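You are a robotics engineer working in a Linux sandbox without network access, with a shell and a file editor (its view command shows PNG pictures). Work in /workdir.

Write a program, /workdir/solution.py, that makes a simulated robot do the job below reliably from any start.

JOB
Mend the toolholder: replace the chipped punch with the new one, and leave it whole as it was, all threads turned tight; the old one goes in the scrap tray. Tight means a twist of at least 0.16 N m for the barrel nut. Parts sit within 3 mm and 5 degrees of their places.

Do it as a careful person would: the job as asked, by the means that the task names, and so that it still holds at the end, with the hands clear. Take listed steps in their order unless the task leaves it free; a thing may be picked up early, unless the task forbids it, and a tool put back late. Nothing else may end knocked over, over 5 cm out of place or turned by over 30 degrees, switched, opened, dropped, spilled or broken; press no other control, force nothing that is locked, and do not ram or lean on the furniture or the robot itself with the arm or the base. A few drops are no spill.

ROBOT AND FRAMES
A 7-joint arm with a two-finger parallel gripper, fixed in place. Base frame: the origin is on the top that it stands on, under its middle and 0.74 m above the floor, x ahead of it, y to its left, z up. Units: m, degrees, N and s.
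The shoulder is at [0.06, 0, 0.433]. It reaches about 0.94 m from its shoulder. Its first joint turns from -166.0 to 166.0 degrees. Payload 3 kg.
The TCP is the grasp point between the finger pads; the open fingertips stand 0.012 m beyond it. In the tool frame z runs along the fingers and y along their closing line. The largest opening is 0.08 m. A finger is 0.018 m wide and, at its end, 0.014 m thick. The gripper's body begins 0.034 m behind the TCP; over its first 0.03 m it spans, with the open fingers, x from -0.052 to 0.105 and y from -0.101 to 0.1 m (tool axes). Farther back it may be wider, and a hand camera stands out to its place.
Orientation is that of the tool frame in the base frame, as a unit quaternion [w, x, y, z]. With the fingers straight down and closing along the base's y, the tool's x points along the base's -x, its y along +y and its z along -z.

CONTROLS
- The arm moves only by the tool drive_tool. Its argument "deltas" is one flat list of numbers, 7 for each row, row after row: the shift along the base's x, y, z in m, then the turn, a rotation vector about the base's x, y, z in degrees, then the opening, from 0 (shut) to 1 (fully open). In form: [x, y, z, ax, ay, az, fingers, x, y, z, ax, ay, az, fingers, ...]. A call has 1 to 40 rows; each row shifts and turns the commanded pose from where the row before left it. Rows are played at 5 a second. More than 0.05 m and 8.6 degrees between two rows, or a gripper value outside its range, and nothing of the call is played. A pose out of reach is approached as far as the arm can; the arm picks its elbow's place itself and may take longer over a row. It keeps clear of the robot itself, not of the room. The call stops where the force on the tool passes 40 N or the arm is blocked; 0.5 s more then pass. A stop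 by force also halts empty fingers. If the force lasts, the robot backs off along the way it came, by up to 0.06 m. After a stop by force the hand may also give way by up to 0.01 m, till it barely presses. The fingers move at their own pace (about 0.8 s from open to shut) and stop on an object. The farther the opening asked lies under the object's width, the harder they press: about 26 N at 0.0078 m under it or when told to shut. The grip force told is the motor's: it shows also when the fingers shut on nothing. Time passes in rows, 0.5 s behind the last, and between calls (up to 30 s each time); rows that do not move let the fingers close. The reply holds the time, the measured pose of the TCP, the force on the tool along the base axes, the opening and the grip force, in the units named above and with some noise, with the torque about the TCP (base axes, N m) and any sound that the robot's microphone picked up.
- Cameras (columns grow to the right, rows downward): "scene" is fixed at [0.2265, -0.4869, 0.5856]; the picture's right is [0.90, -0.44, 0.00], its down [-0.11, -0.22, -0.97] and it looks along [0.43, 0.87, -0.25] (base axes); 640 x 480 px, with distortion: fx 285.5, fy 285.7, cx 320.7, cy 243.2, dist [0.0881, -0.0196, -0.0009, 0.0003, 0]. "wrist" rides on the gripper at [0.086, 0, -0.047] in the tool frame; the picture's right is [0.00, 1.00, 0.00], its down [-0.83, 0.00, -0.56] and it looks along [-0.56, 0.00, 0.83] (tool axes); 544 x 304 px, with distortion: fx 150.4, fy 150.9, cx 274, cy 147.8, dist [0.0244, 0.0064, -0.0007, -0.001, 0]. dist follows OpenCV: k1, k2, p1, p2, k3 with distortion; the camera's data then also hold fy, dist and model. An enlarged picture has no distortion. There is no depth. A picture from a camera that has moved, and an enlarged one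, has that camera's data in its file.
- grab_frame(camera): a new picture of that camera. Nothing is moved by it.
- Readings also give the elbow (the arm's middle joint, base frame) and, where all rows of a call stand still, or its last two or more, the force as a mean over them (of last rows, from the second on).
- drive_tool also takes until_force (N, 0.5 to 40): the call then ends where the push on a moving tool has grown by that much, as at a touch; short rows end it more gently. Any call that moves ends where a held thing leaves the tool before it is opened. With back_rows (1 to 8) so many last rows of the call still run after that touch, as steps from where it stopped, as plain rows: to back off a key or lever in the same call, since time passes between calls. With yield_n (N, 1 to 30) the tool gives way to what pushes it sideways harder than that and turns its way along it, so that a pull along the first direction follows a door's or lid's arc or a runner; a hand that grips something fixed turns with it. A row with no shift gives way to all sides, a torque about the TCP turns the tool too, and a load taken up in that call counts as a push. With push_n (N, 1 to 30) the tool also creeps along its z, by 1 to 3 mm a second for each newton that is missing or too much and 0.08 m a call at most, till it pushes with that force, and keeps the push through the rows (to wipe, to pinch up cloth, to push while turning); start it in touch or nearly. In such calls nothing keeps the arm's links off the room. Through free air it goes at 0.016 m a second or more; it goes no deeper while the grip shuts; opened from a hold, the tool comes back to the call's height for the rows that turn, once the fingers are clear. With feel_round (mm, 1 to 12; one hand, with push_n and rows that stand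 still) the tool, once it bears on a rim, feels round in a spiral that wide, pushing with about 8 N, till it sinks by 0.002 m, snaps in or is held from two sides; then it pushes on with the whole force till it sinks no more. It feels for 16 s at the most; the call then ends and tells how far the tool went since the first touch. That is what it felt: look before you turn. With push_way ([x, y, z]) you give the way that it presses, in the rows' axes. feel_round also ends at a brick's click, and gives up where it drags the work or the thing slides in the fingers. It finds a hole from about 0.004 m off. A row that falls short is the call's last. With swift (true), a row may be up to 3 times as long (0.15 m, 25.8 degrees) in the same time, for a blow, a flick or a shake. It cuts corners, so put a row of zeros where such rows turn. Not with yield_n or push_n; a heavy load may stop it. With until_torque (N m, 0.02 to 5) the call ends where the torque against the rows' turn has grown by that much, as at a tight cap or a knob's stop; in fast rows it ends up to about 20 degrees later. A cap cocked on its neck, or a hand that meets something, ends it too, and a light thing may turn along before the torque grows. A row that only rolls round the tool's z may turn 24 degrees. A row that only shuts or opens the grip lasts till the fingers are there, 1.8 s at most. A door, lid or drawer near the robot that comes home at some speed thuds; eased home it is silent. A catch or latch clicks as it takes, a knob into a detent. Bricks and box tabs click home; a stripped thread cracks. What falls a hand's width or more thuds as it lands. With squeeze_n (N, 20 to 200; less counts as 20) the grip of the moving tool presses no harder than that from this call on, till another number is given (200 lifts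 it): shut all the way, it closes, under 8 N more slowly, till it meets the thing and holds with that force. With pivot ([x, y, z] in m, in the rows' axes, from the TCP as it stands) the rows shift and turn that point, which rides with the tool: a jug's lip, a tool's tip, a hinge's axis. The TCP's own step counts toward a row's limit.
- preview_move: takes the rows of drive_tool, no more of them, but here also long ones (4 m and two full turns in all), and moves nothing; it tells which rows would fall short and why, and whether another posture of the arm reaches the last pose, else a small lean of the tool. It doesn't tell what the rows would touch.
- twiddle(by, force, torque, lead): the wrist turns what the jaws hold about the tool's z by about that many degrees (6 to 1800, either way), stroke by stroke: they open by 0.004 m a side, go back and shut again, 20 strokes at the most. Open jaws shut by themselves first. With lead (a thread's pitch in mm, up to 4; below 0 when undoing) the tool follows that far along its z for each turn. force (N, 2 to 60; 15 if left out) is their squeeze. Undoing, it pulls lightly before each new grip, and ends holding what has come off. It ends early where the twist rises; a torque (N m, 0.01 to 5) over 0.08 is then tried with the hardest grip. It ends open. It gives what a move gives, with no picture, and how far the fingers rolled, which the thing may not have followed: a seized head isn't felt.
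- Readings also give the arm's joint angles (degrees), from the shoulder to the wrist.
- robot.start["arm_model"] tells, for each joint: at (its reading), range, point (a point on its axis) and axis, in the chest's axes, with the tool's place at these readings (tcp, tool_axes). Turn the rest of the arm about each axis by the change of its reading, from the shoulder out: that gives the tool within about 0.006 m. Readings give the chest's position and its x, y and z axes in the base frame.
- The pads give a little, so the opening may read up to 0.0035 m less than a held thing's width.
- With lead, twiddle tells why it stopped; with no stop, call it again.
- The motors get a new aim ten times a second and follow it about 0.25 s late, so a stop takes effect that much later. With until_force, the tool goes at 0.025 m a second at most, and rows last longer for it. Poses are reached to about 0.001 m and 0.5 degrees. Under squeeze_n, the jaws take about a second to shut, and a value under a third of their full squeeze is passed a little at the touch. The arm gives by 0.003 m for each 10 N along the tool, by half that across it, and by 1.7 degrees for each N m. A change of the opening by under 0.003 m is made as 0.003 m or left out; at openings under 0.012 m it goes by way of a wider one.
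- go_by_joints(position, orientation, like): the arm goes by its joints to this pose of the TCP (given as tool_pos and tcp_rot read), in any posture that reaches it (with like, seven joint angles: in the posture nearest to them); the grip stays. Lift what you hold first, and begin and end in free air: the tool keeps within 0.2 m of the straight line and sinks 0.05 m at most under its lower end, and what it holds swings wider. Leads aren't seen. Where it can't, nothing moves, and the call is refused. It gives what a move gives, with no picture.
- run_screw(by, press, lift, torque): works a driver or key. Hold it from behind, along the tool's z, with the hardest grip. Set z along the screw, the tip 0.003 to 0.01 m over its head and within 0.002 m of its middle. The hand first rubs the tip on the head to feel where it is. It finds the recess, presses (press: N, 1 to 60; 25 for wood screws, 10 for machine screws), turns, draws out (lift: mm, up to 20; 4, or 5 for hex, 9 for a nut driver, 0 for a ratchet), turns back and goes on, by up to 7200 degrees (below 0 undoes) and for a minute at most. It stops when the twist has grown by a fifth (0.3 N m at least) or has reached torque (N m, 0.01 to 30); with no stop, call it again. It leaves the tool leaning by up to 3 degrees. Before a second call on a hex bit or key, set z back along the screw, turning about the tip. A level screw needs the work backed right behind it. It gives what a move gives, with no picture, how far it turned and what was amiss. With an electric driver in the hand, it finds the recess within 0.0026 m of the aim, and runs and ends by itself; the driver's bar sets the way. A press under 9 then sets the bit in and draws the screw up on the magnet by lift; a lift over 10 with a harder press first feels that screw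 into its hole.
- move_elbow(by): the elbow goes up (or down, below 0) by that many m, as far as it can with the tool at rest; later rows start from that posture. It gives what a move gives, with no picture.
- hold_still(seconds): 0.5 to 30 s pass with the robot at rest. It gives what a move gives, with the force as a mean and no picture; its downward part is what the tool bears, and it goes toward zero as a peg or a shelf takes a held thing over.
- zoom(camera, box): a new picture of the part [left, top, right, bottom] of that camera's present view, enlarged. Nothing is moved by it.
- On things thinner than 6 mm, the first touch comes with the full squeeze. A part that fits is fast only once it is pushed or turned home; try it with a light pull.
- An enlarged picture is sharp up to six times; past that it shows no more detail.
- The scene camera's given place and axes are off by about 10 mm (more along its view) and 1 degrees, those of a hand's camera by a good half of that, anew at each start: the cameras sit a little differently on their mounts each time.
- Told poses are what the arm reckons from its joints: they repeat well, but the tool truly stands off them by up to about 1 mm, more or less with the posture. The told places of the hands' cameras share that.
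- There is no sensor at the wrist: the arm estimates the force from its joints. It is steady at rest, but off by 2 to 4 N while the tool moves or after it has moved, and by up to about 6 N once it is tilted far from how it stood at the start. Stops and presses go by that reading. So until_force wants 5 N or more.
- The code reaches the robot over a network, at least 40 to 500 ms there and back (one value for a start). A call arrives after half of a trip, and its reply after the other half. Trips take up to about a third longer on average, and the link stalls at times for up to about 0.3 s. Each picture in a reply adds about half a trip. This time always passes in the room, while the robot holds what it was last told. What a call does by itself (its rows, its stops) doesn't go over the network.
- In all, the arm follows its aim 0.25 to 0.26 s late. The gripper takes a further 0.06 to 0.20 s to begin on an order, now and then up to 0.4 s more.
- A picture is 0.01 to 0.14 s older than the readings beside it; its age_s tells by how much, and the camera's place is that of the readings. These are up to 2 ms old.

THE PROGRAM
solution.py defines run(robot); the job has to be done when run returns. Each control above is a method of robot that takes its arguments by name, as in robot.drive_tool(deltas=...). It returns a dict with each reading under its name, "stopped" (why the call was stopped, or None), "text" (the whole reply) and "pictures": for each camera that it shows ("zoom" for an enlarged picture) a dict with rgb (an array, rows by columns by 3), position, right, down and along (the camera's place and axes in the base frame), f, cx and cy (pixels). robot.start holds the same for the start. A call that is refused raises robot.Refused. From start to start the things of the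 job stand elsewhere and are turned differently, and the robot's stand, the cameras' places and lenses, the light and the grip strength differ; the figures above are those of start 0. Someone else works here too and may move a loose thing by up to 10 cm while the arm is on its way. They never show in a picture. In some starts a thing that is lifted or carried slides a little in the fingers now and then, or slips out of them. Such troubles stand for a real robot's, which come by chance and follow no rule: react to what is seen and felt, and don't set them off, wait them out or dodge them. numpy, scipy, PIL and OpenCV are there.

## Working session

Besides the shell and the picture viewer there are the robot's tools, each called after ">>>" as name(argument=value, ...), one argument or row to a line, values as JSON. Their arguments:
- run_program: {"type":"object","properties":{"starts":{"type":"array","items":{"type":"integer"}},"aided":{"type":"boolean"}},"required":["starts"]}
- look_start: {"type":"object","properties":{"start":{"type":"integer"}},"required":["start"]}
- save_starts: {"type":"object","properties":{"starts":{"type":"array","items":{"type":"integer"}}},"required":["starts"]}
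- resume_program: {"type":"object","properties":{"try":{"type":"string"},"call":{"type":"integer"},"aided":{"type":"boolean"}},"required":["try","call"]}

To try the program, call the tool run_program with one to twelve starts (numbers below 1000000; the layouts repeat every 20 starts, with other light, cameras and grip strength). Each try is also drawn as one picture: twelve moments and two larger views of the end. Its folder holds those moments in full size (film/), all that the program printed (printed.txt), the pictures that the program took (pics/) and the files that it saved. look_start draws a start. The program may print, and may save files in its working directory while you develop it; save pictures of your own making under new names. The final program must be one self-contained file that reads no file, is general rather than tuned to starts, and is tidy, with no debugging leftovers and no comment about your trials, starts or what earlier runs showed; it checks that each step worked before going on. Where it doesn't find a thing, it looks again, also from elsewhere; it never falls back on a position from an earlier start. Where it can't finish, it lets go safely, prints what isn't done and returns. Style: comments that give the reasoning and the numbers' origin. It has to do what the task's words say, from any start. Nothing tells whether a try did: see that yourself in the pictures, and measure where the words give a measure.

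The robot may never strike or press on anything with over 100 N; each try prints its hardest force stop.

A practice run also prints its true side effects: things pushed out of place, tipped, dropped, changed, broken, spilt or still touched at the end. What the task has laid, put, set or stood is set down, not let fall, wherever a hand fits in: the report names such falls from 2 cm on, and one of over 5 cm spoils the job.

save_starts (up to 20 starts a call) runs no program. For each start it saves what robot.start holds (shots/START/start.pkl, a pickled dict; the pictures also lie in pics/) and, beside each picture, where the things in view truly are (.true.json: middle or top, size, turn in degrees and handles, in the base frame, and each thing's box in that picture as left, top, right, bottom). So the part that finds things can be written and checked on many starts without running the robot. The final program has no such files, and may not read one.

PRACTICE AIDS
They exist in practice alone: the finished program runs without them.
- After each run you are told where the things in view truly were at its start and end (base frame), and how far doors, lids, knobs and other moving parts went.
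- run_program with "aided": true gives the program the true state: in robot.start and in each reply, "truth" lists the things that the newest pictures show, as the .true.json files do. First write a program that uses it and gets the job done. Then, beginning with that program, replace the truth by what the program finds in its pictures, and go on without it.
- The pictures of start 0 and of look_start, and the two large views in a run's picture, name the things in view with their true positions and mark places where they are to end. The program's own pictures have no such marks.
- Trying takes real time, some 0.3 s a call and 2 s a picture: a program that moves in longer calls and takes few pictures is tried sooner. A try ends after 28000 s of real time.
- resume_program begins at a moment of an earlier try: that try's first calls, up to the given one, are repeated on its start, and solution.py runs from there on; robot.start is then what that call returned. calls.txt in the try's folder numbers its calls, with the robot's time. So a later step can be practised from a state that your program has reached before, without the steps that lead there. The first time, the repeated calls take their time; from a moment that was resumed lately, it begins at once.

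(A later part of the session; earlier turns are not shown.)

```bash
cd /workdir; cat dev/a_core.py dev/b_vision.py
```

```text
import contextlib
import itertools

import cv2
import numpy as np
from scipy import ndimage, optimize
from scipy.spatial.transform import Rotation

MM = 0.001
UP = np.array([0.0, 0.0, 1.0])
FULL_GAP = 0.08


class Trouble(Exception):
    """A step did not work out."""


def unit(v):
    return v / np.linalg.norm(v, axis=-1, keepdims=True)


def heading(degrees):
    return np.array([np.cos(np.radians(degrees)), np.sin(np.radians(degrees)), 0.0])


def bearing(v):
    return float(np.degrees(np.arctan2(v[1], v[0])))


def wrap(degrees):
    return (degrees + 180.0) % 360.0 - 180.0


def at_height(p, z):
    return np.array([p[0], p[1], z])


def attitude(yaw, tilt=0.0):
    """Tool axes. The hand camera looks towards `yaw`; a positive tilt, about the
    closing line, raises the camera's side and points the fingers to yaw + 180."""
    ahead, s, c = heading(yaw), np.sin(np.radians(tilt)), np.cos(np.radians(tilt))
    return np.column_stack([-c * ahead + s * UP, heading(yaw + 90), -s * ahead - c * UP])


def lean_of(axis, yaw, tilt):
    """The tilt at which a part, gripped with its axis pointing this way, is upright."""
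    x, _, z = axis @ attitude(yaw, tilt)
    return float(np.degrees(np.arctan2(x, -z)))


# ---------------------------------------------------------------- kinematics and room

class Kinematics:
    """The arm as robot.start["arm_model"] describes it."""

    def __init__(self, start):
        model, chest = start["arm_model"], np.array(start["chest position"])
        self.at = np.array(model["at"])
        self.low, self.high = np.array(model["range"]).T
        # Only easy postures are planned: the elbow not far to a side, the wrist not flipped.
        self.low[2], self.high[2], self.low[5] = -50.0, 50.0, 5.0
        self.points = np.array(model["point"]) + chest
        self.axes = unit(np.array(model["axis"]))
        self.tcp = np.array(model["tcp"]) + chest
        self.tool = np.array(model["tool_axes"]).T
        self.shoulder = self.points[1]

    def forward(self, q):
        turns = Rotation.from_rotvec(self.axes * np.radians(q - self.at)[:, None]).as_matrix()
        R, t, points, axes = np.eye(3), np.zeros(3), [], []
        for turn, point, axis in zip(turns, self.points, self.axes):
            points.append(R @ point + t)
            axes.append(R @ axis)
            t, R = t + R @ (point - turn @ point), R @ turn
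        return R @ self.tcp + t, R @ self.tool, np.array(points), np.array(axes)

    def solve(self, p, R, q, rounds=25):
        """Joint angles near q for a pose, and how many degrees they keep from the
        limits (negative if the pose is out of reach)."""
        middle, half = (self.high + self.low) / 2, (self.high - self.low) / 2
        for k in range(rounds):
            p1, R1, points, axes = self.forward(q)
            miss = np.r_[p - p1, 0.3 * Rotation.from_matrix(R @ R1.T).as_rotvec()]
            if k and np.linalg.norm(miss) < 0.5 * MM:
                return q, float(np.min(half - np.abs(q - middle)))
            J = np.r_[np.cross(axes, p1 - points).T, 0.3 * axes.T]
            inverse = J.T @ np.linalg.inv(J @ J.T + 1e-4 * np.eye(6))
            away = -((q - middle) / half) ** 7 * (k < rounds - 6)
            step = inverse @ miss + (np.eye(7) - inverse @ J) @ away
            q = np.clip(q + np.degrees(step * min(1.0, 0.4 / np.abs(step).max())), self.low, self.high)
        return q, -1.0

    def azimuth(self, p):
        return bearing(p - self.shoulder)

    def posture(self, p, yaw, tilt):
        """The usual elbow-up posture for a pose, reached from the hand pointing down nearby."""
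        az = self.azimuth(p)
        q = np.array([az, 40.0, 0.0, 110.0, 0.0, 35.0, 0.0])
        near = at_height(self.shoulder + 0.6 * heading(az), p[2])
        for turned, tilted, out in ((0.5, 0, 0), (1, 0, 0), (1, 0.5, 0), (1, 1, 0.5), (1, 1, 1)):
            q, margin = self.solve(near + out * (p - near), attitude(az + turned * (yaw - az), tilted * tilt), q)
        return q, margin


def hand_boxes(gap):
    """The hand as boxes (middle, half size) in tool axes: the stated measures, with the
    body split into palm, side box and camera as the scene camera shows them."""
    g = gap / 2
    spans = [(-0.009, 0.009, g, g + 0.014, -0.006, 0.012), (-0.009, 0.009, -g - 0.014, -g, -0.006, 0.012),
             (-0.011, 0.011, g + 0.008, g + 0.027, -0.034, -0.006), (-0.011, 0.011, -g - 0.027, -g - 0.008, -0.034, -0.006),
             (-0.020, 0.020, -0.102, 0.102, -0.055, -0.034), (-0.030, 0.030, -0.104, 0.104, -0.145, -0.055),
             (-0.056, -0.028, -0.025, 0.025, -0.090, -0.046), (0.070, 0.096, -0.016, 0.016, -0.072, -0.034),
             (0.090, 0.106, -0.016, 0.016, -0.072, -0.044), (0.025, 0.080, -0.008, 0.008, -0.105, -0.060),
             (-0.048, 0.048, -0.048, 0.048, -0.310, -0.105)]
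    spans = np.array(spans).reshape(-1, 3, 2)
    return spans.mean(2), (spans[:, :, 1] - spans[:, :, 0]) / 2


CORNERS = np.array([[x, y, z] for x in (-1, 1) for y in (-1, 1) for z in (-1, 1)], float)


def fingertip_depth(tilt):
    """How far below the TCP the pads' lowest corner is."""
    return 0.009 * abs(np.sin(np.radians(tilt))) + 0.012 * np.cos(np.radians(tilt))


def box_points(place, length, width, heights, hollow=False):
    """Points 8 mm apart on level rectangles at (x, y, yaw), or only on their outlines."""
    along, across = np.meshgrid(*(np.linspace(-size / 2, size / 2, int(size / 0.008) + 2) for size in (length, width)))
    keep = (np.abs(along) == length / 2) | (np.abs(across) == width / 2) | (not hollow)
    level = at_height(place, 0) + np.outer(along[keep], heading(place[2])) + np.outer(across[keep], heading(place[2] + 90))
    return np.vstack([level + z * UP for z in heights])


def rod_points(foot, axis, radius, length):
    side = unit(np.cross(axis, [0.6, 0.8, 0.01]))
    other = np.cross(axis, side)
    return np.array([foot + h * axis + radius * (np.cos(a) * side + np.sin(a) * other)
                     for h in np.linspace(0, length, int(length / 0.01) + 2) for a in np.arange(12) * np.pi / 6])


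class Room:
    """What stands on the bench, each thing as points on its surface."""

    def __init__(self, kinematics):
        self.kinematics = kinematics
        self.things = {}

    def points(self, skip=()):
        return np.vstack([np.full((1, 3), 9.0)] + [v for k, v in self.things.items() if k not in skip])

    def clearance(self, p, R, gap, skip=(), q=None):
        """Least distance from the hand (with q also the forearm) to the things and the bench."""
        middles, halves = hand_boxes(gap)
        points = self.points(skip)
        local = (points[np.linalg.norm(points - p, axis=1) < 0.4] - p) @ R
        least = 0.1
        if len(local):
            outside = np.abs(local[:, None] - middles) - halves
            least = min(least, np.min(np.linalg.norm(np.maximum(outside, 0), axis=2) + np.minimum(outside.max(2), 0)))
        # The bench's height is known better than the things' places: its room counts threefold.
        least = min(least, 3 * (np.min(((middles[:, None] + halves[:, None] * CORNERS) @ R[2])[2:]) + p[2]))
        if q is not None:
            joints = self.kinematics.forward(q)[2]
            for share in np.linspace(0, 1, 5):
                link = joints[3] + share * (joints[4] - joints[3])
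                least = min(least, np.linalg.norm(points - link, axis=1).min() - 0.08, link[2] - 0.08)
        return float(least)


# ---------------------------------------------------------------- moving

class Hand:
    """Moves the tool. Rows add to the commanded pose, which is not told, so it is reckoned
    here (aim) beside the pose that is wanted (goal, yaw, tilt)."""

    def __init__(self, robot):
        self.robot = robot
        self.kinematics = Kinematics(robot.start)
        self.room = Room(self.kinematics)
        self.read(robot.start)
        self.opening, self.unreached = min(self.gap, FULL_GAP), []
        self.yaw = self.kinematics.azimuth(self.p) - self.q[6]
        self.stay()

    def read(self, reply):
        w, x, y, z = reply["tcp_rot"]
        self.reply = reply
        self.p, self.R = np.array(reply["tool_pos"]), Rotation.from_quat([x, y, z, w]).as_matrix()
        self.gap, self.q = reply["finger_gap"], np.array(reply["joint angles"])
        self.force, self.moment = np.array(reply["wrist_force"]), np.array(reply["moment"])
        self.stopped = reply["stopped"] or ("out of reach" if "out of reach" in reply["text"] else None)

    def stay(self, near_yaw=None):
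        """Takes the measured pose for both the commanded and the wanted one."""
        near_yaw = self.yaw if near_yaw is None else near_yaw
        self.yaw = near_yaw + wrap(bearing(self.R[:, 1]) - 90 - near_yaw)
        self.tilt = float(np.degrees(np.arctan2(self.R[2, 0], -self.R[2, 2])))
        self.goal, self.aim, self.aim_R = self.p.copy(), self.p.copy(), self.R.copy()

    def rows(self, poses):
        rows, p, R = [], self.aim, self.aim_R
        for p1, yaw, tilt, opening in poses:
            R1 = attitude(yaw, tilt)
            rows += [*(p1 - p), *Rotation.from_matrix(R1 @ R.T).as_rotvec(degrees=True), opening / FULL_GAP]
            p, R = p1, R1
        return [float(v) for v in rows]

    def play(self, poses, free=True, **options):
        """Runs through poses (place, yaw, tilt, opening), one a row. False if it was stopped.
        In free air the next call makes up for what this one missed; in touch it must not."""
        for first in range(0, len(poses), 40):
            batch = poses[first:first + 40]
            self.read(self.robot.drive_tool(deltas=self.rows(batch), **options))
            p, yaw, tilt, self.opening = batch[-1]
            if self.stopped:
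                self.stay(min(batch, key=lambda row: np.linalg.norm(row[0] - self.p)
                              + np.linalg.norm(attitude(*row[1:3]) - self.R))[1])
                if "left the tool" in self.stopped:
                    raise Trouble("a part slipped out of the fingers")
                return False
            self.goal, self.yaw, self.tilt, R, gain = p, yaw, tilt, attitude(yaw, tilt), 0.8 * free
            self.aim = p + gain * (self.p - p)
            self.aim_R = Rotation.from_rotvec(gain * Rotation.from_matrix(self.R @ R.T).as_rotvec()).as_matrix() @ R
        return True

    def leg(self, start, end, step=0.035, opening=None):
        """Rows for a straight leg between (place, yaw, tilt) poses, easing in and out."""
        a, b = np.r_[start[0], start[1:]], np.r_[end[0], end[1:]]
        need = max(np.linalg.norm((b - a)[:3]) / step, np.hypot(*(b - a)[3:]) / 7.5)
        speeds = np.ones(int(np.ceil(need))) if need <= 2 else np.r_[0.35, 0.7, np.ones(int(np.ceil(need - 2))), 0.7, 0.35]
        shares = np.cumsum(speeds) / speeds.sum() if len(speeds) else [1.0]
        opening = self.opening if opening is None else opening
        return [(v[:3], v[3], v[4], opening) for v in (a + s * (b - a) for s in shares)]

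    def pose(self):
        return self.goal, self.yaw, self.tilt

    def move(self, p=None, yaw=None, tilt=None, opening=None, step=0.035, **options):
        end = (self.goal if p is None else p, self.yaw if yaw is None else yaw, self.tilt if tilt is None else tilt)
        return self.play(self.leg(self.pose(), end, step, opening), **options)

    def fingers(self, opening, **options):
        return self.play([(*self.pose(), opening)], **options)

    def route_clearance(self, stops, gap):
        q, least = self.q, 0.1
        for start, end in zip(stops, stops[1:]):
            for p, yaw, tilt, _ in self.leg(start, end)[::2] + [(*end, 0)]:
                R = attitude(yaw, tilt)
                q = self.kinematics.solve(p, R, q, 10)[0]
                least = min(least, self.room.clearance(p, R, gap, q=q))
        return least

    def routes(self, start, end, gap):
        """Ways between two poses that keep clear of things, the plain and roomy ones first:
        turning on the way, or at some place, or with the hand pointing down meanwhile."""
        middle = (start[0] + end[0]) / 2
        inward = -0.1 * heading(self.kinematics.azimuth(middle)) + 0.05 * UP
        ways, narrow = [[]], []
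        for via in (middle, start[0], end[0], middle + inward, at_height(middle + inward, 0.34)):
            ways.append([(via, *start[1:]), (via, *end[1:])])
            ways.append([(via, start[1], 0.0), (via, end[1], 0.0)])
        for way in ways:
            stops = [start, *way, end]
            room = self.route_clearance(stops, gap)
            if room > 0.02:
                yield stops
            elif room > 0.003:
                narrow.append((room, stops))
        yield from (stops for _, stops in sorted(narrow, key=lambda way: -way[0]))

    def travel(self, p, yaw, tilt, height, opening=None):
        """Straight up to the height, across, and straight down to the pose, by a way that the
        arm's own preview finds in reach."""
        height = max(height, p[2])
        for again in (False, True):
            if again:
                self.unwind()
            start, end = (at_height(self.goal, max(height, self.goal[2])), self.yaw, self.tilt), (at_height(p, height), yaw, tilt)
            for route in self.routes(start, end, self.gap if opening is None else opening):
                stops, poses = [self.pose(), *route, (p, yaw, tilt)], []
                for k, (a, b) in enumerate(zip(stops, stops[1:])):
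                    if np.linalg.norm(a[0] - b[0]) > 1e-5 or a[1:] != b[1:]:
                        poses += self.leg(a, b, opening=opening if k else None)
                # A last row at rest lets the arm settle for the picture that follows.
                poses.append((p, yaw, tilt, self.opening if opening is None else opening))
                sample = poses[::-(len(poses) // 40 + 1)][::-1]
                if "fall short" not in self.robot.preview_move(deltas=self.rows(sample))["text"]:
                    if self.play(poses):
                        return
                    raise Trouble("the arm was stopped on its way (%s)" % self.stopped)
                note("preview refuses", len(route), self.q, p, yaw, tilt)
        self.unreached.append((p, yaw))
        raise Trouble("no free way for the hand")

    def unwind(self):
        """Goes by the joints to an easy posture, high above everything on the bench."""
        note("UNWIND", self.q)
        self.move(at_height(self.goal, max(self.goal[2], 0.36)))
        az = self.kinematics.azimuth(self.p)
        p = at_height(self.kinematics.shoulder + 0.5 * heading(az), 0.38)
        x, y, z, w = Rotation.from_matrix(attitude(az + 45)).as_quat().tolist()
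        like = self.kinematics.posture(p, az + 45, 0)[0]
        self.read(self.robot.go_by_joints(position=p.tolist(), orientation=[w, x, y, z], like=like.tolist()))
        self.stay(az + 45)

    def best_attitude(self, places, tilts, gap, skip=(), yaws=range(0, 360, 10)):
        """Yaw and tilt for the TCP's places, a function of both: the first of the tilts that
        leaves 12 mm of room within easy reach, else the roomiest. Returns (room, yaw, tilt)."""
        best = (-np.inf, None)
        for rank, tilt in enumerate(tilts):
            options = []
            for turn in yaws:
                spots = places(turn, tilt)
                room = min([self.room.clearance(p, attitude(turn, tilt), gap, skip) for p in spots], default=0.0)
                if room > 0.002:
                    # The last joint spans -119 to 209 degrees from the arm's azimuth; a tilt eases it.
                    az = self.kinematics.azimuth(spots[0])
                    yaw = az + 5 + wrap(turn - az - 5)
                    if yaw > az - 95 - 1.1 * max(tilt, 0) and not any(
                            abs(yaw - other) < 25 and np.hypot(*(spots[0] - p)[:2]) < 0.02 for p, other in self.unreached):
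                        options.append((min(room, 0.025) - 1e-5 * abs(yaw - self.yaw), room, float(yaw), spots))
            for worth, room, yaw, spots in sorted(options, key=lambda option: -option[0]):
                if worth - 0.0005 * rank <= best[0]:
                    break
                postures = [self.kinematics.posture(p, yaw, tilt) for p in spots]
                margin = min(margin for _, margin in postures)
                room = min(self.room.clearance(p, attitude(yaw, tilt), gap, skip, q) for p, (q, _) in zip(spots, postures))
                # Each degree less than 20 from a joint's limit weighs like a millimetre less room.
                worth = min(worth, room) - MM * max(20 - margin, 0) - 0.0005 * rank
                if margin > 3 and room > 0.002 and worth > best[0]:
                    best = (worth, (room, yaw, tilt))
            if best[0] + 0.0005 * rank > 0.012:
                break
        return best[1]


# ---------------------------------------------------------------- seeing

FAINT = 0.12  # slope of View.ink per pixel that grain alone seldom reaches


class View:
    """One picture of the hand camera, colour balanced, with the pose it was taken from."""

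    def __init__(self, picture, eye, tool):
        self.eye, (self.tool_p, self.tool_R, self.gap) = eye, tool
        self.told_p, self.told_R = self.tool_p + self.tool_R @ eye.seat_p, self.tool_R @ eye.seat_R
        self.focal = np.array([picture["f"], picture.get("fy", picture["f"])])
        self.centre = np.array([picture["cx"], picture["cy"]])
        self.dist = picture.get("dist")
        self.rgb = picture["rgb"].astype(np.float32) / eye.cast
        self.size = np.array(self.rgb.shape[1::-1])
        logs = np.log(cv2.GaussianBlur(self.rgb, (0, 0), 0.9) + 4)
        # Brightness and two ratios of colours; shade changes only the first.
        self.tone = np.dstack([logs[..., 1], logs[..., 0] - logs[..., 1], logs[..., 2] - logs[..., 1]])
        # Square roots of the colours have about the same grain in light and dark parts.
        self.ink = cv2.GaussianBlur(np.sqrt(self.rgb + 4), (0, 0), 0.9)
        self.fields = {}

    def directions(self, blur):
        """Direction of the edges as (cos, sin) of twice the angle, fading where they are faint."""
        if blur not in self.fields:
            if blur:
                self.fields[blur] = cv2.GaussianBlur(self.directions(0), (0, 0), blur)
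            else:
                gy, gx = np.gradient(self.ink, axis=(0, 1))
                xx, yy, xy = (gx * gx).sum(2), (gy * gy).sum(2), (gx * gy).sum(2)
                self.fields[blur] = np.dstack([xx - yy, 2 * xy]) / (xx + yy + (2 * FAINT) ** 2)[..., None]
        return self.fields[blur]

    def camera(self, mount=None):
        mount = self.eye.mount if mount is None else mount
        return self.told_p + self.told_R @ mount[:3], self.told_R @ Rotation.from_rotvec(mount[3:]).as_matrix()

    def project(self, points, mount=None):
        c, C = self.camera(mount)
        d = (points - c) @ C
        xy = np.clip(d[..., :2] / np.maximum(d[..., 2:], 1e-3), -4, 4)
        if self.dist is not None:
            k1, k2, p1, p2, _ = self.dist
            x, y, r2 = xy[..., 0], xy[..., 1], np.sum(xy * xy, -1)
            grow = 1 + k1 * r2 + k2 * r2 * r2
            xy = np.stack([x * grow + 2 * p1 * x * y + p2 * (r2 + 2 * x * x), y * grow + p1 * (r2 + 2 * y * y) + 2 * p2 * x * y], -1)
        return self.centre + self.focal * xy

    def sees(self, points, margin=2):
        """Which points lie in the picture and not behind a finger."""
        uv = self.project(points)
        seen = np.all((uv > margin) & (uv < self.size - 1 - margin), -1)
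        eye = (self.camera()[0] - self.tool_p) @ self.tool_R
        rays = (points - self.tool_p) @ self.tool_R - eye
        rays = np.where(np.abs(rays) < 1e-9, 1e-9, rays)
        for middle, half in list(zip(*hand_boxes(self.gap)))[:5]:
            a, b = ((middle + s * (half + self.eye.doubt) - eye) / rays for s in (-1, 1))
            enter, leave = np.minimum(a, b).max(-1), np.maximum(a, b).min(-1)
            seen &= ~((enter < leave) & (enter < 1) & (leave > 0))
        return seen

    def sample(self, image, uv):
        flat = uv.reshape(-1, 2).astype(np.float32)
        padded = np.resize(flat, (-(-len(flat) // 1000), 1000, 2))
        values = cv2.remap(image, padded, None, cv2.INTER_LINEAR, borderMode=cv2.BORDER_REPLICATE)
        return values.reshape(-1, *image.shape[2:])[:len(flat)].reshape(*uv.shape[:-1], *image.shape[2:])

    def tones(self, points):
        """Tone at these points, NaN where they are not seen."""
        return np.where(self.sees(points)[..., None], self.sample(self.tone, self.project(points)), np.nan)


class Eye:
    """The hand camera: takes pictures and knows its colour cast and its error of mounting."""

    def __init__(self, robot, hand):
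        self.robot, self.hand = robot, hand
        self.mount = np.zeros(6)
        self.doubt = 0.008
        # The first picture's lowest quarter shows walls, floor and fingers, all grey.
        picture = robot.start["pictures"]["wrist"]
        low = cv2.blur(picture["rgb"].astype(np.float32), (3, 3))[picture["rgb"].shape[0] * 3 // 4:].reshape(-1, 3)
        low = low[(low.max(1) < 245) & (low.min(1) > 40)]
        self.cast = np.median(low / low[:, 1:2], axis=0).astype(np.float32)
        # All places are reckoned from the tool's told pose, so that its error cancels.
        self.seat_p = (picture["position"] - hand.p) @ hand.R
        self.seat_R = Rotation.from_matrix(hand.R.T @ np.column_stack([picture[k] for k in ("right", "down", "along")])).as_matrix()
        self.first = View(picture, self, self.tool())

    def tool(self):
        return self.hand.p, self.hand.R, self.hand.gap

    def look(self, box=None):
        if box is None:
            return View(self.robot.grab_frame(camera="wrist")["pictures"]["wrist"], self, self.tool())
        return View(self.robot.zoom(camera="wrist", box=[int(v) for v in box])["pictures"]["zoom"], self, self.tool())

    def look_at(self, points, border=0.006):
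        """An enlarged picture that just holds these points."""
        first = self.first
        as_at_first = first.tool_p + ((np.array(points) - self.hand.p) @ self.hand.R) @ first.tool_R.T
        uv = first.project((as_at_first[:, None] + border * CORNERS).reshape(-1, 3))
        middle = (uv.max(0) + uv.min(0)) / 2
        half = first.size / 2 * np.clip(np.max(np.ptp(uv, axis=0) / first.size), 1 / 6, 0.98)
        middle = np.clip(middle, half, first.size - 1 - half)
        return self.look(np.r_[middle - half, middle + half])


# Colour classes, as ranges of log(R/G) and log(B/G). Typical values: mat (-0.07, 0.10),
# wood (0.20, -0.30), tray (0.95, -0.13), brass and yellow paint under -0.7 in blue.

def is_mat(tone):
    return (tone[..., 2] - tone[..., 1] > 0.09) & (tone[..., 2] > 0.035) & (tone[..., 0] > np.log(40))


def is_wood(tone):
    return (tone[..., 1] > 0.1) & (tone[..., 1] < 0.5) & (tone[..., 2] < -0.17) & (tone[..., 2] > -0.7)


def is_bare(tone):
    return is_mat(tone) | is_wood(tone)


def is_red(tone):
    return (tone[..., 1] > 0.55) & (tone[..., 2] > -0.45)


def is_yellowish(tone):
    return (tone[..., 2] < -0.4) & (tone[..., 1] - tone[..., 2] > 0.72) & (tone[..., 1] < 1.5 * -tone[..., 2])


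def is_colourless(tone):
    return (np.abs(tone[..., 1]) < 0.25) & (np.abs(tone[..., 2]) < 0.35)


def is_white(tone):
    return (np.abs(tone[..., 1]) < 0.07) & (np.abs(tone[..., 2] - tone[..., 1]) < 0.08) & (tone[..., 0] > np.log(70))


def ground_grid(middle, half, cell, z=0.0):
    steps = np.arange(-half, half + cell / 2, cell)
    x, y = np.meshgrid(middle[0] + steps, middle[1] + steps, indexing="ij")
    return np.dstack([x, y, np.full_like(x, z)])


def share_of_views(views, points, test):
    """For each point: the share of the views that see it in which it passes the test."""
    tones = np.array([v.tones(points) for v in views])
    return test(tones).sum(0) / np.maximum(np.isfinite(tones[..., 0]).sum(0), 1)


def largest_patch(mask):
    labels, count = ndimage.label(mask)
    return labels == 1 + np.argmax(np.bincount(labels.ravel())[1:]) if count else mask


def hull(mask):
    corners = cv2.convexHull(np.argwhere(mask)[:, ::-1].astype(np.int32))
    return cv2.fillConvexPoly(np.zeros(mask.shape, np.uint8), corners, 1) > 0


def peaks(score, spacing, count):
    """Indices of the highest local maxima, best first."""
    tops = np.argwhere((score == ndimage.maximum_filter(score, spacing)) & np.isfinite(score))
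    return [tuple(k) for k in tops[np.argsort(-score[tuple(tops.T)], kind="stable")[:count]]]


def best_template(layer, grid, template, half, yaws):
    """Where and how turned a template, a function of (along, across) that gives weights,
    fits a layer of the ground grid best. Returns (score, place, yaw)."""
    cell = grid[1, 0, 0] - grid[0, 0, 0]
    near = ground_grid((0, 0), cell * np.ceil(half / cell), cell)
    best = (-np.inf, None, None)
    for yaw in yaws:
        weights = template(near @ heading(yaw), near @ heading(yaw + 90))
        score = cv2.filter2D(layer.astype(np.float32), -1, weights.astype(np.float32), borderType=cv2.BORDER_CONSTANT)
        k = np.unravel_index(np.argmax(score), score.shape)
        if score[k] > best[0]:
            best = (float(score[k]), at_height(grid[k], 0), float(yaw))
    return best


def spread(mask):
    return mask / mask.sum()
```

```bash
cd /workdir; cat dev/b2_fit.py dev/c_things.py
```

```text
class Shape:
    """A thing's edges, in mm: a turned profile of (radius, height) from the foot up, the rims
    of bores, and closed outlines through corners (x, y, z). Hidden corners of the profile
    show no edge."""

    def __init__(self, profile=(), rims=(), outlines=(), hidden=(), bore=0.0):
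        self.profile = profile = np.array(profile, float).reshape(-1, 2) * MM
        self.rims = [tuple(v) for k, v in enumerate(profile) if k not in hidden] + [(r * MM, z * MM) for r, z in rims]
        self.bore = bore * MM
        self.rims += [(self.bore, 0.0)] * (bore > 0)
        self.drums = [(min(a[0], b[0]), a[1], b[1]) for a, b in zip(profile, profile[1:]) if b[1] > a[1]]
        self.sides = [(a[0], a[1], b[1]) for a, b in zip(profile, profile[1:]) if b[1] > a[1] + MM and a[0] == b[0]]
        self.lines = [(a * MM, b * MM) for corners in outlines for a, b in zip(np.array(corners), np.roll(corners, 1, 0))]
        self.radius, self.height = profile.max(0) if len(profile) else (0.0, 0.0)

    def edges(self, eye, spacing):
        """Points and tangents of the edges that an eye at this place (own axes) can see."""
        points, tangents = [], []
        for r, z in self.rims:
            a = np.linspace(0, 2 * np.pi, max(16, int(2 * np.pi * r / spacing)), endpoint=False)
            points.append(np.column_stack([r * np.cos(a), r * np.sin(a), np.full_like(a, z)]))
            tangents.append(np.column_stack([-np.sin(a), np.cos(a), 0 * a]))
        lines = list(self.lines)
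        for r, z0, z1 in self.sides:
            if np.hypot(*eye[:2]) > r:
                for sign in (-1, 1):
                    touch = r * heading(bearing(eye) + sign * np.degrees(np.arccos(r / np.hypot(*eye[:2]))))
                    lines.append((touch + z0 * UP, touch + z1 * UP))
        for a, b in lines:
            count = max(1, int(np.linalg.norm(b - a) / spacing))
            points.append(a + (np.arange(count)[:, None] + 0.5) / count * (b - a))
            tangents.append(np.tile(unit(b - a), (count, 1)))
        points, tangents = np.vstack(points), np.vstack(tangents)
        rays = eye - points
        rays[np.abs(rays[:, 2]) < 1e-6, 2] = 1e-6
        nearest = -np.sum(points[:, :2] * rays[:, :2], 1) / np.sum(rays[:, :2] ** 2, 1)
        free = np.ones(len(points), bool)
        for r, z0, z1 in self.drums:
            a, b = ((z - points[:, 2]) / rays[:, 2] for z in (z0, z1))
            enter, leave = np.maximum(np.minimum(a, b), 0), np.maximum(a, b)
            closest = points[:, :2] + np.clip(nearest, enter, leave)[:, None] * rays[:, :2]
            bore = (np.linalg.norm(points[:, :2], axis=1) < r - MM) & (points[:, 2] > z1 - 1.3 * MM) & (rays[:, 2] > 0)
            free &= (leave - enter < 1e-4) | bore | (np.linalg.norm(closest, axis=1) > r - 0.05 * MM)
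        if self.bore:
            at_top = points[:, :2] + ((self.height - points[:, 2]) / rays[:, 2])[:, None] * rays[:, :2]
            free |= np.maximum(np.linalg.norm(points[:, :2], axis=1), np.linalg.norm(at_top, axis=1)) < self.bore + 0.05 * MM
        return points[free], tangents[free]


def frame(axis, yaw=None):
    """Axes of a thing whose own z lies along `axis` and whose own x points about to `yaw`."""
    side = unit(np.cross(axis, heading(bearing(axis) + 90 if yaw is None else yaw)))
    return np.column_stack([np.cross(side, axis), side, axis])


def visible_edges(view, shape, origin, axes, pixels=4.0, mount=None):
    """Edge points (own axes) about so many pixels apart, and their normals in the picture."""
    eye = (view.camera(mount)[0] - origin) @ axes
    spacing = pixels * np.linalg.norm(eye - shape.height / 2 * UP) / view.focal[0]
    local, tangents = shape.edges(eye, spacing)
    points = origin + local @ axes.T
    along = view.project(points + 1e-4 * tangents @ axes.T, mount) - view.project(points, mount)
    keep = view.sees(points) & (np.linalg.norm(along, axis=1) > 1e-6)
    return local[keep], unit(along[keep])[:, ::-1] * [1, -1]


def edge_match(view, shape, origins, axes, blur=0.0, pixels=5.0):
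    """For neighbouring origins: how well the picture's edges run along the shape's, from 0
    for chance to 1. Direction counts, not contrast, so light and background matter little."""
    origins = np.atleast_2d(origins)
    local, normals = visible_edges(view, shape, origins.mean(0), axes, pixels)
    if len(local) < 12:
        return np.zeros(len(origins))
    doubled = np.column_stack([normals[:, 0] ** 2 - normals[:, 1] ** 2, 2 * normals[:, 0] * normals[:, 1]])
    found = view.sample(view.directions(blur), view.project(origins[:, None] + local @ axes.T))
    return np.einsum("onk,nk->o", found, doubled) / len(local)


def nearest_edges(view, shape, origin, axes, reach, mount=None):
    """For each visible edge point of the shape, the picture's best edge within reach (pixels):
    the point, its normal, how far along that the edge lies, and its clearness (0 for none)."""
    local, normals = visible_edges(view, shape, origin, axes, 3.0, mount)
    if len(local) < 4:
        return local, normals, np.zeros(len(local)), np.zeros(len(local))
    steps = np.arange(-reach - 1.5, reach + 1.6, 0.5)
    uv = view.project(origin + local @ axes.T, mount)
    profile = view.sample(view.ink, uv[:, None] + steps[:, None] * normals[:, None])
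    slope = np.linalg.norm(profile[:, 2:] - profile[:, :-2], axis=2)
    left, mid, right = slope[:, :-2], slope[:, 1:-1], slope[:, 2:]
    worth = np.sqrt(mid) * np.exp(-(steps[2:-2] / reach) ** 2) * ((mid >= left) & (mid > right) & (mid > FAINT))
    k, rows = worth.argmax(1), np.arange(len(uv))
    left, mid, right = left[rows, k], mid[rows, k], right[rows, k]
    shift = steps[2:-2][k] + np.clip(0.25 * (left - right) / np.minimum(left - 2 * mid + right, -1e-6), -0.5, 0.5)
    return local, normals, shift, mid / (mid + 2 * FAINT) * (worth[rows, k] > 0)


def edge_support(view, shape, origin, axes):
    """Share of the shape's edges that lie on a clear edge of the picture to within a pixel."""
    _, _, shift, clearness = nearest_edges(view, shape, origin, axes, 2)
    return float(np.mean(clearness * np.exp(-(shift / 1.2) ** 2))) if len(shift) >= 12 else 0.0


def fit_edges(sights, guess, leeway, reaches=(5, 3, 2)):
    """Least squares fit of shapes to pictures. A sight is (view, shape, place), where place
    gives origin, axes and camera mount for the parameters; leeway is their prior spread.
    Edges are sought within each of the reaches (pixels) in turn."""
    guess, leeway = np.array(guess, float), np.array(leeway, float)
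    x = np.zeros(len(guess))
    for reach in reaches:
        pairs = []
        for view, shape, place in sights:
            origin, axes, mount = place(guess + x * leeway)
            local, normals, shift, clearness = nearest_edges(view, shape, origin, axes, reach, mount)
            goal = np.sum(view.project(origin + local @ axes.T, mount) * normals, 1) + shift
            pairs.append((view, place, *(v[clearness > 0] for v in (local, normals, goal, clearness))))
        if sum(len(p[2]) for p in pairs) < 12:
            return guess

        def misses(x):
            out = []
            for view, place, local, normals, goal, _ in pairs:
                origin, axes, mount = place(guess + x * leeway)
                out.append(np.sum(view.project(origin + local @ axes.T, mount) * normals, 1) - goal)
            return np.concatenate(out)

        # Neighbouring edge points err alike, so each counts only a tenth against the prior.
        trust = 0.1 * np.concatenate([p[5] for p in pairs])
        for _ in range(4):
            miss = misses(x)
            J = np.column_stack([(misses(x + 1e-3 * e) - miss) / 1e-3 for e in np.eye(len(x))])
            weighted = J.T * (trust / (1 + (miss / (0.35 * reach)) ** 2))
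            x = x - np.linalg.solve(weighted @ J + np.eye(len(x)), weighted @ miss + x)
    return guess + x * leeway


def best_fit(view, shape, place, guesses, leeway, expected=None):
    """The fit with the most support, from several guesses: neighbouring edges are easily taken
    for each other. A fit loses up to 0.1 of its support by being far from what is expected."""
    def worth(x):
        off = 0.0 if expected is None else np.linalg.norm((x - expected) / leeway)
        return edge_support(view, shape, *place(x)[:2]) - 0.1 * min(off / 3, 1) ** 2

    return max((fit_edges([(view, shape, place)], guess, leeway, (8, 5, 3, 2)) for guess in guesses), key=worth)


# ---------------------------------------------------------------- the things

def chamfered(length, width, chamfer, z):
    a, b, c = length / 2, width / 2, chamfer
    return [(x, y, z) for x, y in [(a, b - c), (a - c, b), (c - a, b), (-a, b - c), (-a, c - b), (c - a, -b), (a - c, -b), (a, c - b)]]


# The kit's measures, in mm, taken from enlarged pictures.
PLATE = chamfered(103.2, 57, 5.8, 11.3)
WHOLE_HOLDER = Shape([(21, 11.3), (21, 31), (21, 87.4), (20.3, 88), (10, 88), (10, 96.8), (8.9, 98), (4.5, 98), (4.5, 108)],
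                     rims=[(11.4, 88), (6.3, 97)], outlines=[PLATE], hidden=(4, 7, 8))
BLOCK = Shape(outlines=[chamfered(110, 56, 4, 22)])
TRAY = Shape(outlines=[chamfered(140, 85, 4, 28)])
# An A3 sheet that leans back; its own origin is the middle of its lower edge.
LEAFLET = Shape(outlines=[[(-210, 0, 2), (210, 0, 2), (210, 134, 265), (-210, 134, 265)]])


PUNCH = [(9, 0), (9, 8), (6, 8), (6, 64), (4.5, 65.6), (4.5, 79), (3.7, 80)]
PUNCH_TIP = 0.111  # its height in the holder
BLOCK_FLOOR = 0.010  # height of the new punch's foot in its block
PITCH = 0.002
THREAD_TURN = 1080  # degrees from the thread's start to its end
THREAD_RISE = PITCH * THREAD_TURN / 360


class Part:
    """A turned part: the widths at which it can be gripped, the height of its foot in the holder,
    how far above the foot the TCP grips (all in mm), and the tilts of the hand that suit it."""

    def __init__(self, name, shape, colour, widths, seat, grip, tilts):
        self.name, self.shape, self.colour, self.tilts = name, shape, colour, tilts
        self.widths, self.seat, self.grip = np.array(widths) * MM, seat * MM, grip * MM
        self.width, self.opening = self.widths[0], self.widths[0] + 0.016
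        self.foot, self.axis = None, UP

    def outline(self, foot, axis):
        return np.vstack([rod_points(foot + z0 * axis, axis, r, z1 - z0) for r, z0, z1 in self.shape.sides])

    def lowest(self, axis):
        """Height of the part's lowest point above its foot when its axis points this way."""
        return float(np.min(self.shape.profile @ [-np.hypot(*axis[:2]), axis[2]]))


def toolholder_parts():
    """The palm is 34 mm behind the TCP and the punch stands 58 mm out of the collar, so the
    low parts are gripped with the hand tilted. The nose is gripped just above its flange."""
    nose = [(14, 0), (14, 4.2), (13.3, 5), (10, 5), (10, 19.8), (8.9, 21)]
    return [Part("barrel nut", Shape([(21, 0), (21, 56.4), (20.3, 57)], [(10.5, 56)]), is_colourless, [42], 31, 50, [0]),
            Part("stripper nose", Shape(nose, [(6.3, 20)], hidden=(2,)), is_yellowish, [20, 28], 77, 18.5, [0]),
            Part("stripper spring", Shape([(13, 0), (13, 24)], [(6.5, 24)], bore=6.5), is_yellowish, [26], 53, 19, [45]),
            Part("punch collar", Shape([(15, 0), (15, 13.4), (14.4, 14)], [(6.25, 13.2), (7.1, 14)], bore=6.25),
                 is_colourless, [30], 39, 16, [45]),
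            Part("chipped punch", Shape(PUNCH[:5] + [(4.5, 76)], hidden=(2, 5)), is_colourless, [12], 31, 50, [60, 52, 45, 35]),
            Part("new punch", Shape(PUNCH, hidden=(2,)), is_yellowish, [12], 31, 56, [0, -15, 15, -28, 30, -36, 45])]


def flat(x):
    """Place of a thing that stands on the bench, from (x, y, yaw)."""
    return at_height(x, 0), frame(UP, x[2]), None


def upright(foot):
    return foot, np.eye(3), None


def find_leaflet(views, middle):
    """(x, y, yaw): bare bench before and beside a white slope that is as wide as the sheet."""
    def template(along, back):
        under = (np.abs(along) < 0.205) & (back > 0.005) & (back < 0.06)
        before = (np.abs(along) < 0.205) & (back < -0.005) & (back > -0.03)
        beside = (np.abs(np.abs(along) - 0.235) < 0.02) & (back > 0) & (back < 0.06)
        return 0.7 * spread(before) + 0.3 * spread(beside) - spread(under)

    grid = ground_grid(middle, 0.55, 0.005)
    layer = share_of_views(views, grid, is_mat) + 0.5 * share_of_views(views, grid, is_wood) - share_of_views(views, grid, is_white)
    score, place, yaw = best_template(layer, grid, template, 0.27, range(0, 360, 4))
    # A perfect match scores 2.
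    return fit_edges([(v, LEAFLET, flat) for v in views], [*place[:2], yaw], [0.01, 0.01, 3], (8, 5, 3)) if score > 0.9 else None


def behind_leaflet(leaflet, points, border=0.0):
    local = (points - at_height(leaflet, 0)) @ frame(UP, leaflet[2])
    return (np.abs(local[..., 0]) < 0.21 + border) & (local[..., 1] > -border)


def find_tray(views, middle, half):
    """(x, y, yaw) of a red box with the tray's measures, or None."""
    def template(along, across):
        beyond = np.maximum(np.abs(along) - 0.07, np.abs(across) - 0.0425)
        return spread(beyond < 0) - 0.5 * spread((beyond > 0) & (beyond < 0.015))

    grid = ground_grid(middle, half, 0.003, 0.028)
    score, place, yaw = best_template(share_of_views(views, grid, is_red), grid, template, 0.11, range(0, 180, 4))
    return fit_edges([(v, TRAY, flat) for v in views], [*place[:2], yaw], [0.004, 0.004, 3], (4, 3, 2)) if score > 0.5 else None


def holder_candidates(views, grid, allowed):
    """Dark upright things, as (x, y, yaw), those most like the holder first."""
    tones = np.array([v.tones(grid + z * UP) for v in views for z in (0.035, 0.05, 0.065)])
    light = np.where(is_red(tones) | np.isnan(tones[..., 0]), np.log(150), tones[..., 0]).mean(0)
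    found = []
    for k in peaks(np.where(allowed, -ndimage.gaussian_filter(light, 1.5), -np.inf), 11, 6):
        spots = ground_grid(grid[k], 0.016, 0.002).reshape(-1, 3)
        # Each view has its own best spot: the camera's mount is not yet known.
        matches = np.array([[edge_match(v, WHOLE_HOLDER, spots, frame(UP, yaw), 1.0, 3.0) for v in views] for yaw in range(0, 180, 6)])
        turn = int(np.argmax(matches.max(2).mean(1)))
        found.append((matches[turn].max(1).mean(), np.r_[spots[matches[turn].argmax(1)].mean(0)[:2], 6.0 * turn]))
    return [x for match, x in sorted(found, key=lambda f: -f[0]) if match > 0.3]


def calibrate(views, guess):
    """The holder's (x, y, yaw) and the camera's mount, from views of it with the hand turned
    differently: an error of the mount turns with the hand, the holder does not."""
    def place(x):
        return at_height(x, 0), frame(UP, x[2]), x[3:]

    # The mount is off by about 6 mm and 0.6 degrees.
    prior, leeway = np.r_[guess, np.zeros(6)], np.array([0.01, 0.01, 4] + [0.005] * 3 + [0.011] * 3)
    spots = ground_grid(guess, 0.02, MM).reshape(-1, 3)
    seen = [v.project(spots[np.argmax(edge_match(v, WHOLE_HOLDER, spots, frame(UP, guess[2]), 2.0))] + 0.06 * UP) for v in views]

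    def misses(x):
        pixels = [v.project(at_height(x, 0.06), x[3:]) - uv for v, uv in zip(views, seen)]
        return np.r_[np.ravel(pixels) / 3, (x - prior) / leeway]

    rough = optimize.least_squares(misses, prior, x_scale=leeway, loss="soft_l1").x
    x = fit_edges([(v, WHOLE_HOLDER, place) for v in views], rough, leeway, (14, 9, 6, 4, 3, 2))
    return x[:3], x[3:]


def block_of(views, foot):
    """(x, y, yaw) of the block whose hole, 24 mm from its middle, holds the new punch."""
    options = [np.r_[(foot + 0.024 * heading(yaw))[:2], yaw] for yaw in range(0, 360, 4)]
    return max(options, key=lambda x: sum(edge_match(v, BLOCK, *flat(x)[:2], 2.0)[0] for v in views))


def standing_candidates(views, part, grid, allowed):
    """Feet of upright things of the part's colour and shape, the best match first."""
    colour = np.mean([share_of_views(views, grid + share * part.shape.height * UP, part.colour) for share in (0.4, 0.65, 0.9)], 0)
    cells = part.width / 3 / (grid[1, 0, 0] - grid[0, 0, 0])
    alone = ndimage.gaussian_filter(colour, cells) - ndimage.gaussian_filter(colour, 3 * cells)
    found = []
    for k in peaks(np.where(allowed, alone, -np.inf), 9, 8):
        spots = ground_grid(grid[k], 0.012, 0.001, grid[k][2]).reshape(-1, 3)
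        match = np.mean([edge_match(v, part.shape, spots, np.eye(3), 1.0, 3.0) for v in views], 0)
        found.append((match.max() * (0.5 + 0.5 * colour[k]), spots[match.argmax()]))
    note("candidates", part.name, [(round(float(m), 2), f[:2].round(3)) for m, f in found])
    return [foot for match, foot in sorted(found, key=lambda f: -f[0]) if match > 0.1]


def likeness(view, part, foot, axis):
    """How well edges and colour say that the part is there, 0 to 1."""
    body = foot + np.linspace(0.25, 0.85, 5)[:, None] * part.shape.height * axis
    across = unit(np.cross(axis, view.camera()[0] - foot))
    tones = view.tones(np.vstack([body + side * 0.33 * part.width * across for side in (-1, 1)]))
    # Bare steel mirrors its surroundings, so of a grey part it is only asked that it isn't yellow.
    fits = is_yellowish(tones) == (part.colour is is_yellowish)
    colour = fits[np.isfinite(tones[:, 0])].mean() if np.isfinite(tones).any() else 0.0
    return float(edge_match(view, part.shape, foot, frame(axis), 0.7, 3.0)[0] * min(1.0, 0.3 + colour))


def fit_pose(views, part, foot, axis, reaches):
    """The foot and axis near these that fit the views best, and the likeness there."""
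    half, yaw = part.shape.height / 2, bearing(axis) + 90

    def place(x):
        return x[:3] - half * unit(x[3:]), frame(unit(x[3:]), yaw), None

    x = fit_edges([(v, part.shape, place) for v in views], np.r_[foot + half * axis, axis], [0.004] * 3 + [0.15] * 3, reaches)
    foot, axis = place(x)[0], unit(x[3:])
    return foot, axis, float(np.mean([likeness(v, part, foot, axis) for v in views]))


def fallen_candidates(views, part, ground, holder):
    """Feet and axes at which the part may have come to rest over these points of the ground: any
    way up on anything up to 33 mm high, or hanging on the holder. The best match comes first."""
    axes = [np.cos(np.radians(rise)) * heading(turn) + np.sin(np.radians(rise)) * UP
            for rise, step in ((90, 360), (-90, 360), (0, 10), (22, 15), (-22, 15), (50, 30), (75, 60)) for turn in range(0, 360, step)]
    cells = (ground[:, None] + np.arange(0.006, 0.115, 0.005)[:, None] * UP).reshape(-1, 3)
    cells = cells[(cells[:, 2] < 0.075) | (np.hypot(*(cells - holder)[:, :2].T) < 0.015)]
    # The middle of a ring is hollow, so the colour is sought round it too.
    around = [0 * UP] + [0.4 * part.width * heading(turn) for turn in (0, 120, 240)]
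    cells = cells[np.max([share_of_views(views, cells + shift, lambda tone: part.colour(tone) & ~is_mat(tone)) for shift in around], 0) > 0.6]
    hanging = np.hypot(*(cells - holder)[:, :2].T) < 0.015
    # Within a tile of 40 mm the part looks alike from the camera, wherever its middle is.
    tiles = np.unique(np.floor(cells[:, :2] / 0.04), axis=0, return_inverse=True)[1].ravel()
    half, found = part.shape.height / 2, []
    for axis in axes:
        feet = cells - half * axis
        resting = np.where(hanging, (feet[:, 2] > part.seat - 0.004) & (axis[2] > 0.7), np.abs(feet[:, 2] + part.lowest(axis) - 0.015) < 0.018)
        for tile in np.unique(tiles[resting]):
            spots = feet[resting & (tiles == tile)]
            match = np.mean([edge_match(v, part.shape, spots, frame(axis), 1.5, 3.0) for v in views], 0)
            found.append((match.max(), spots[match.argmax()], axis))
    fits = [fit_pose(views, part, foot, axis, (4, 3, 2)) for _, foot, axis in sorted(found, key=lambda f: -f[0])[:24]]
    distinct = []
    for foot, axis, like in sorted(fits, key=lambda fit: -fit[2]):
        if like > 0.15 and all(np.linalg.norm(foot - other) > 0.008 or axis @ way < 0.9 for other, way in distinct):
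            distinct.append((foot, axis))
            note("fallen", part.name, foot, axis, like)
    return distinct
```

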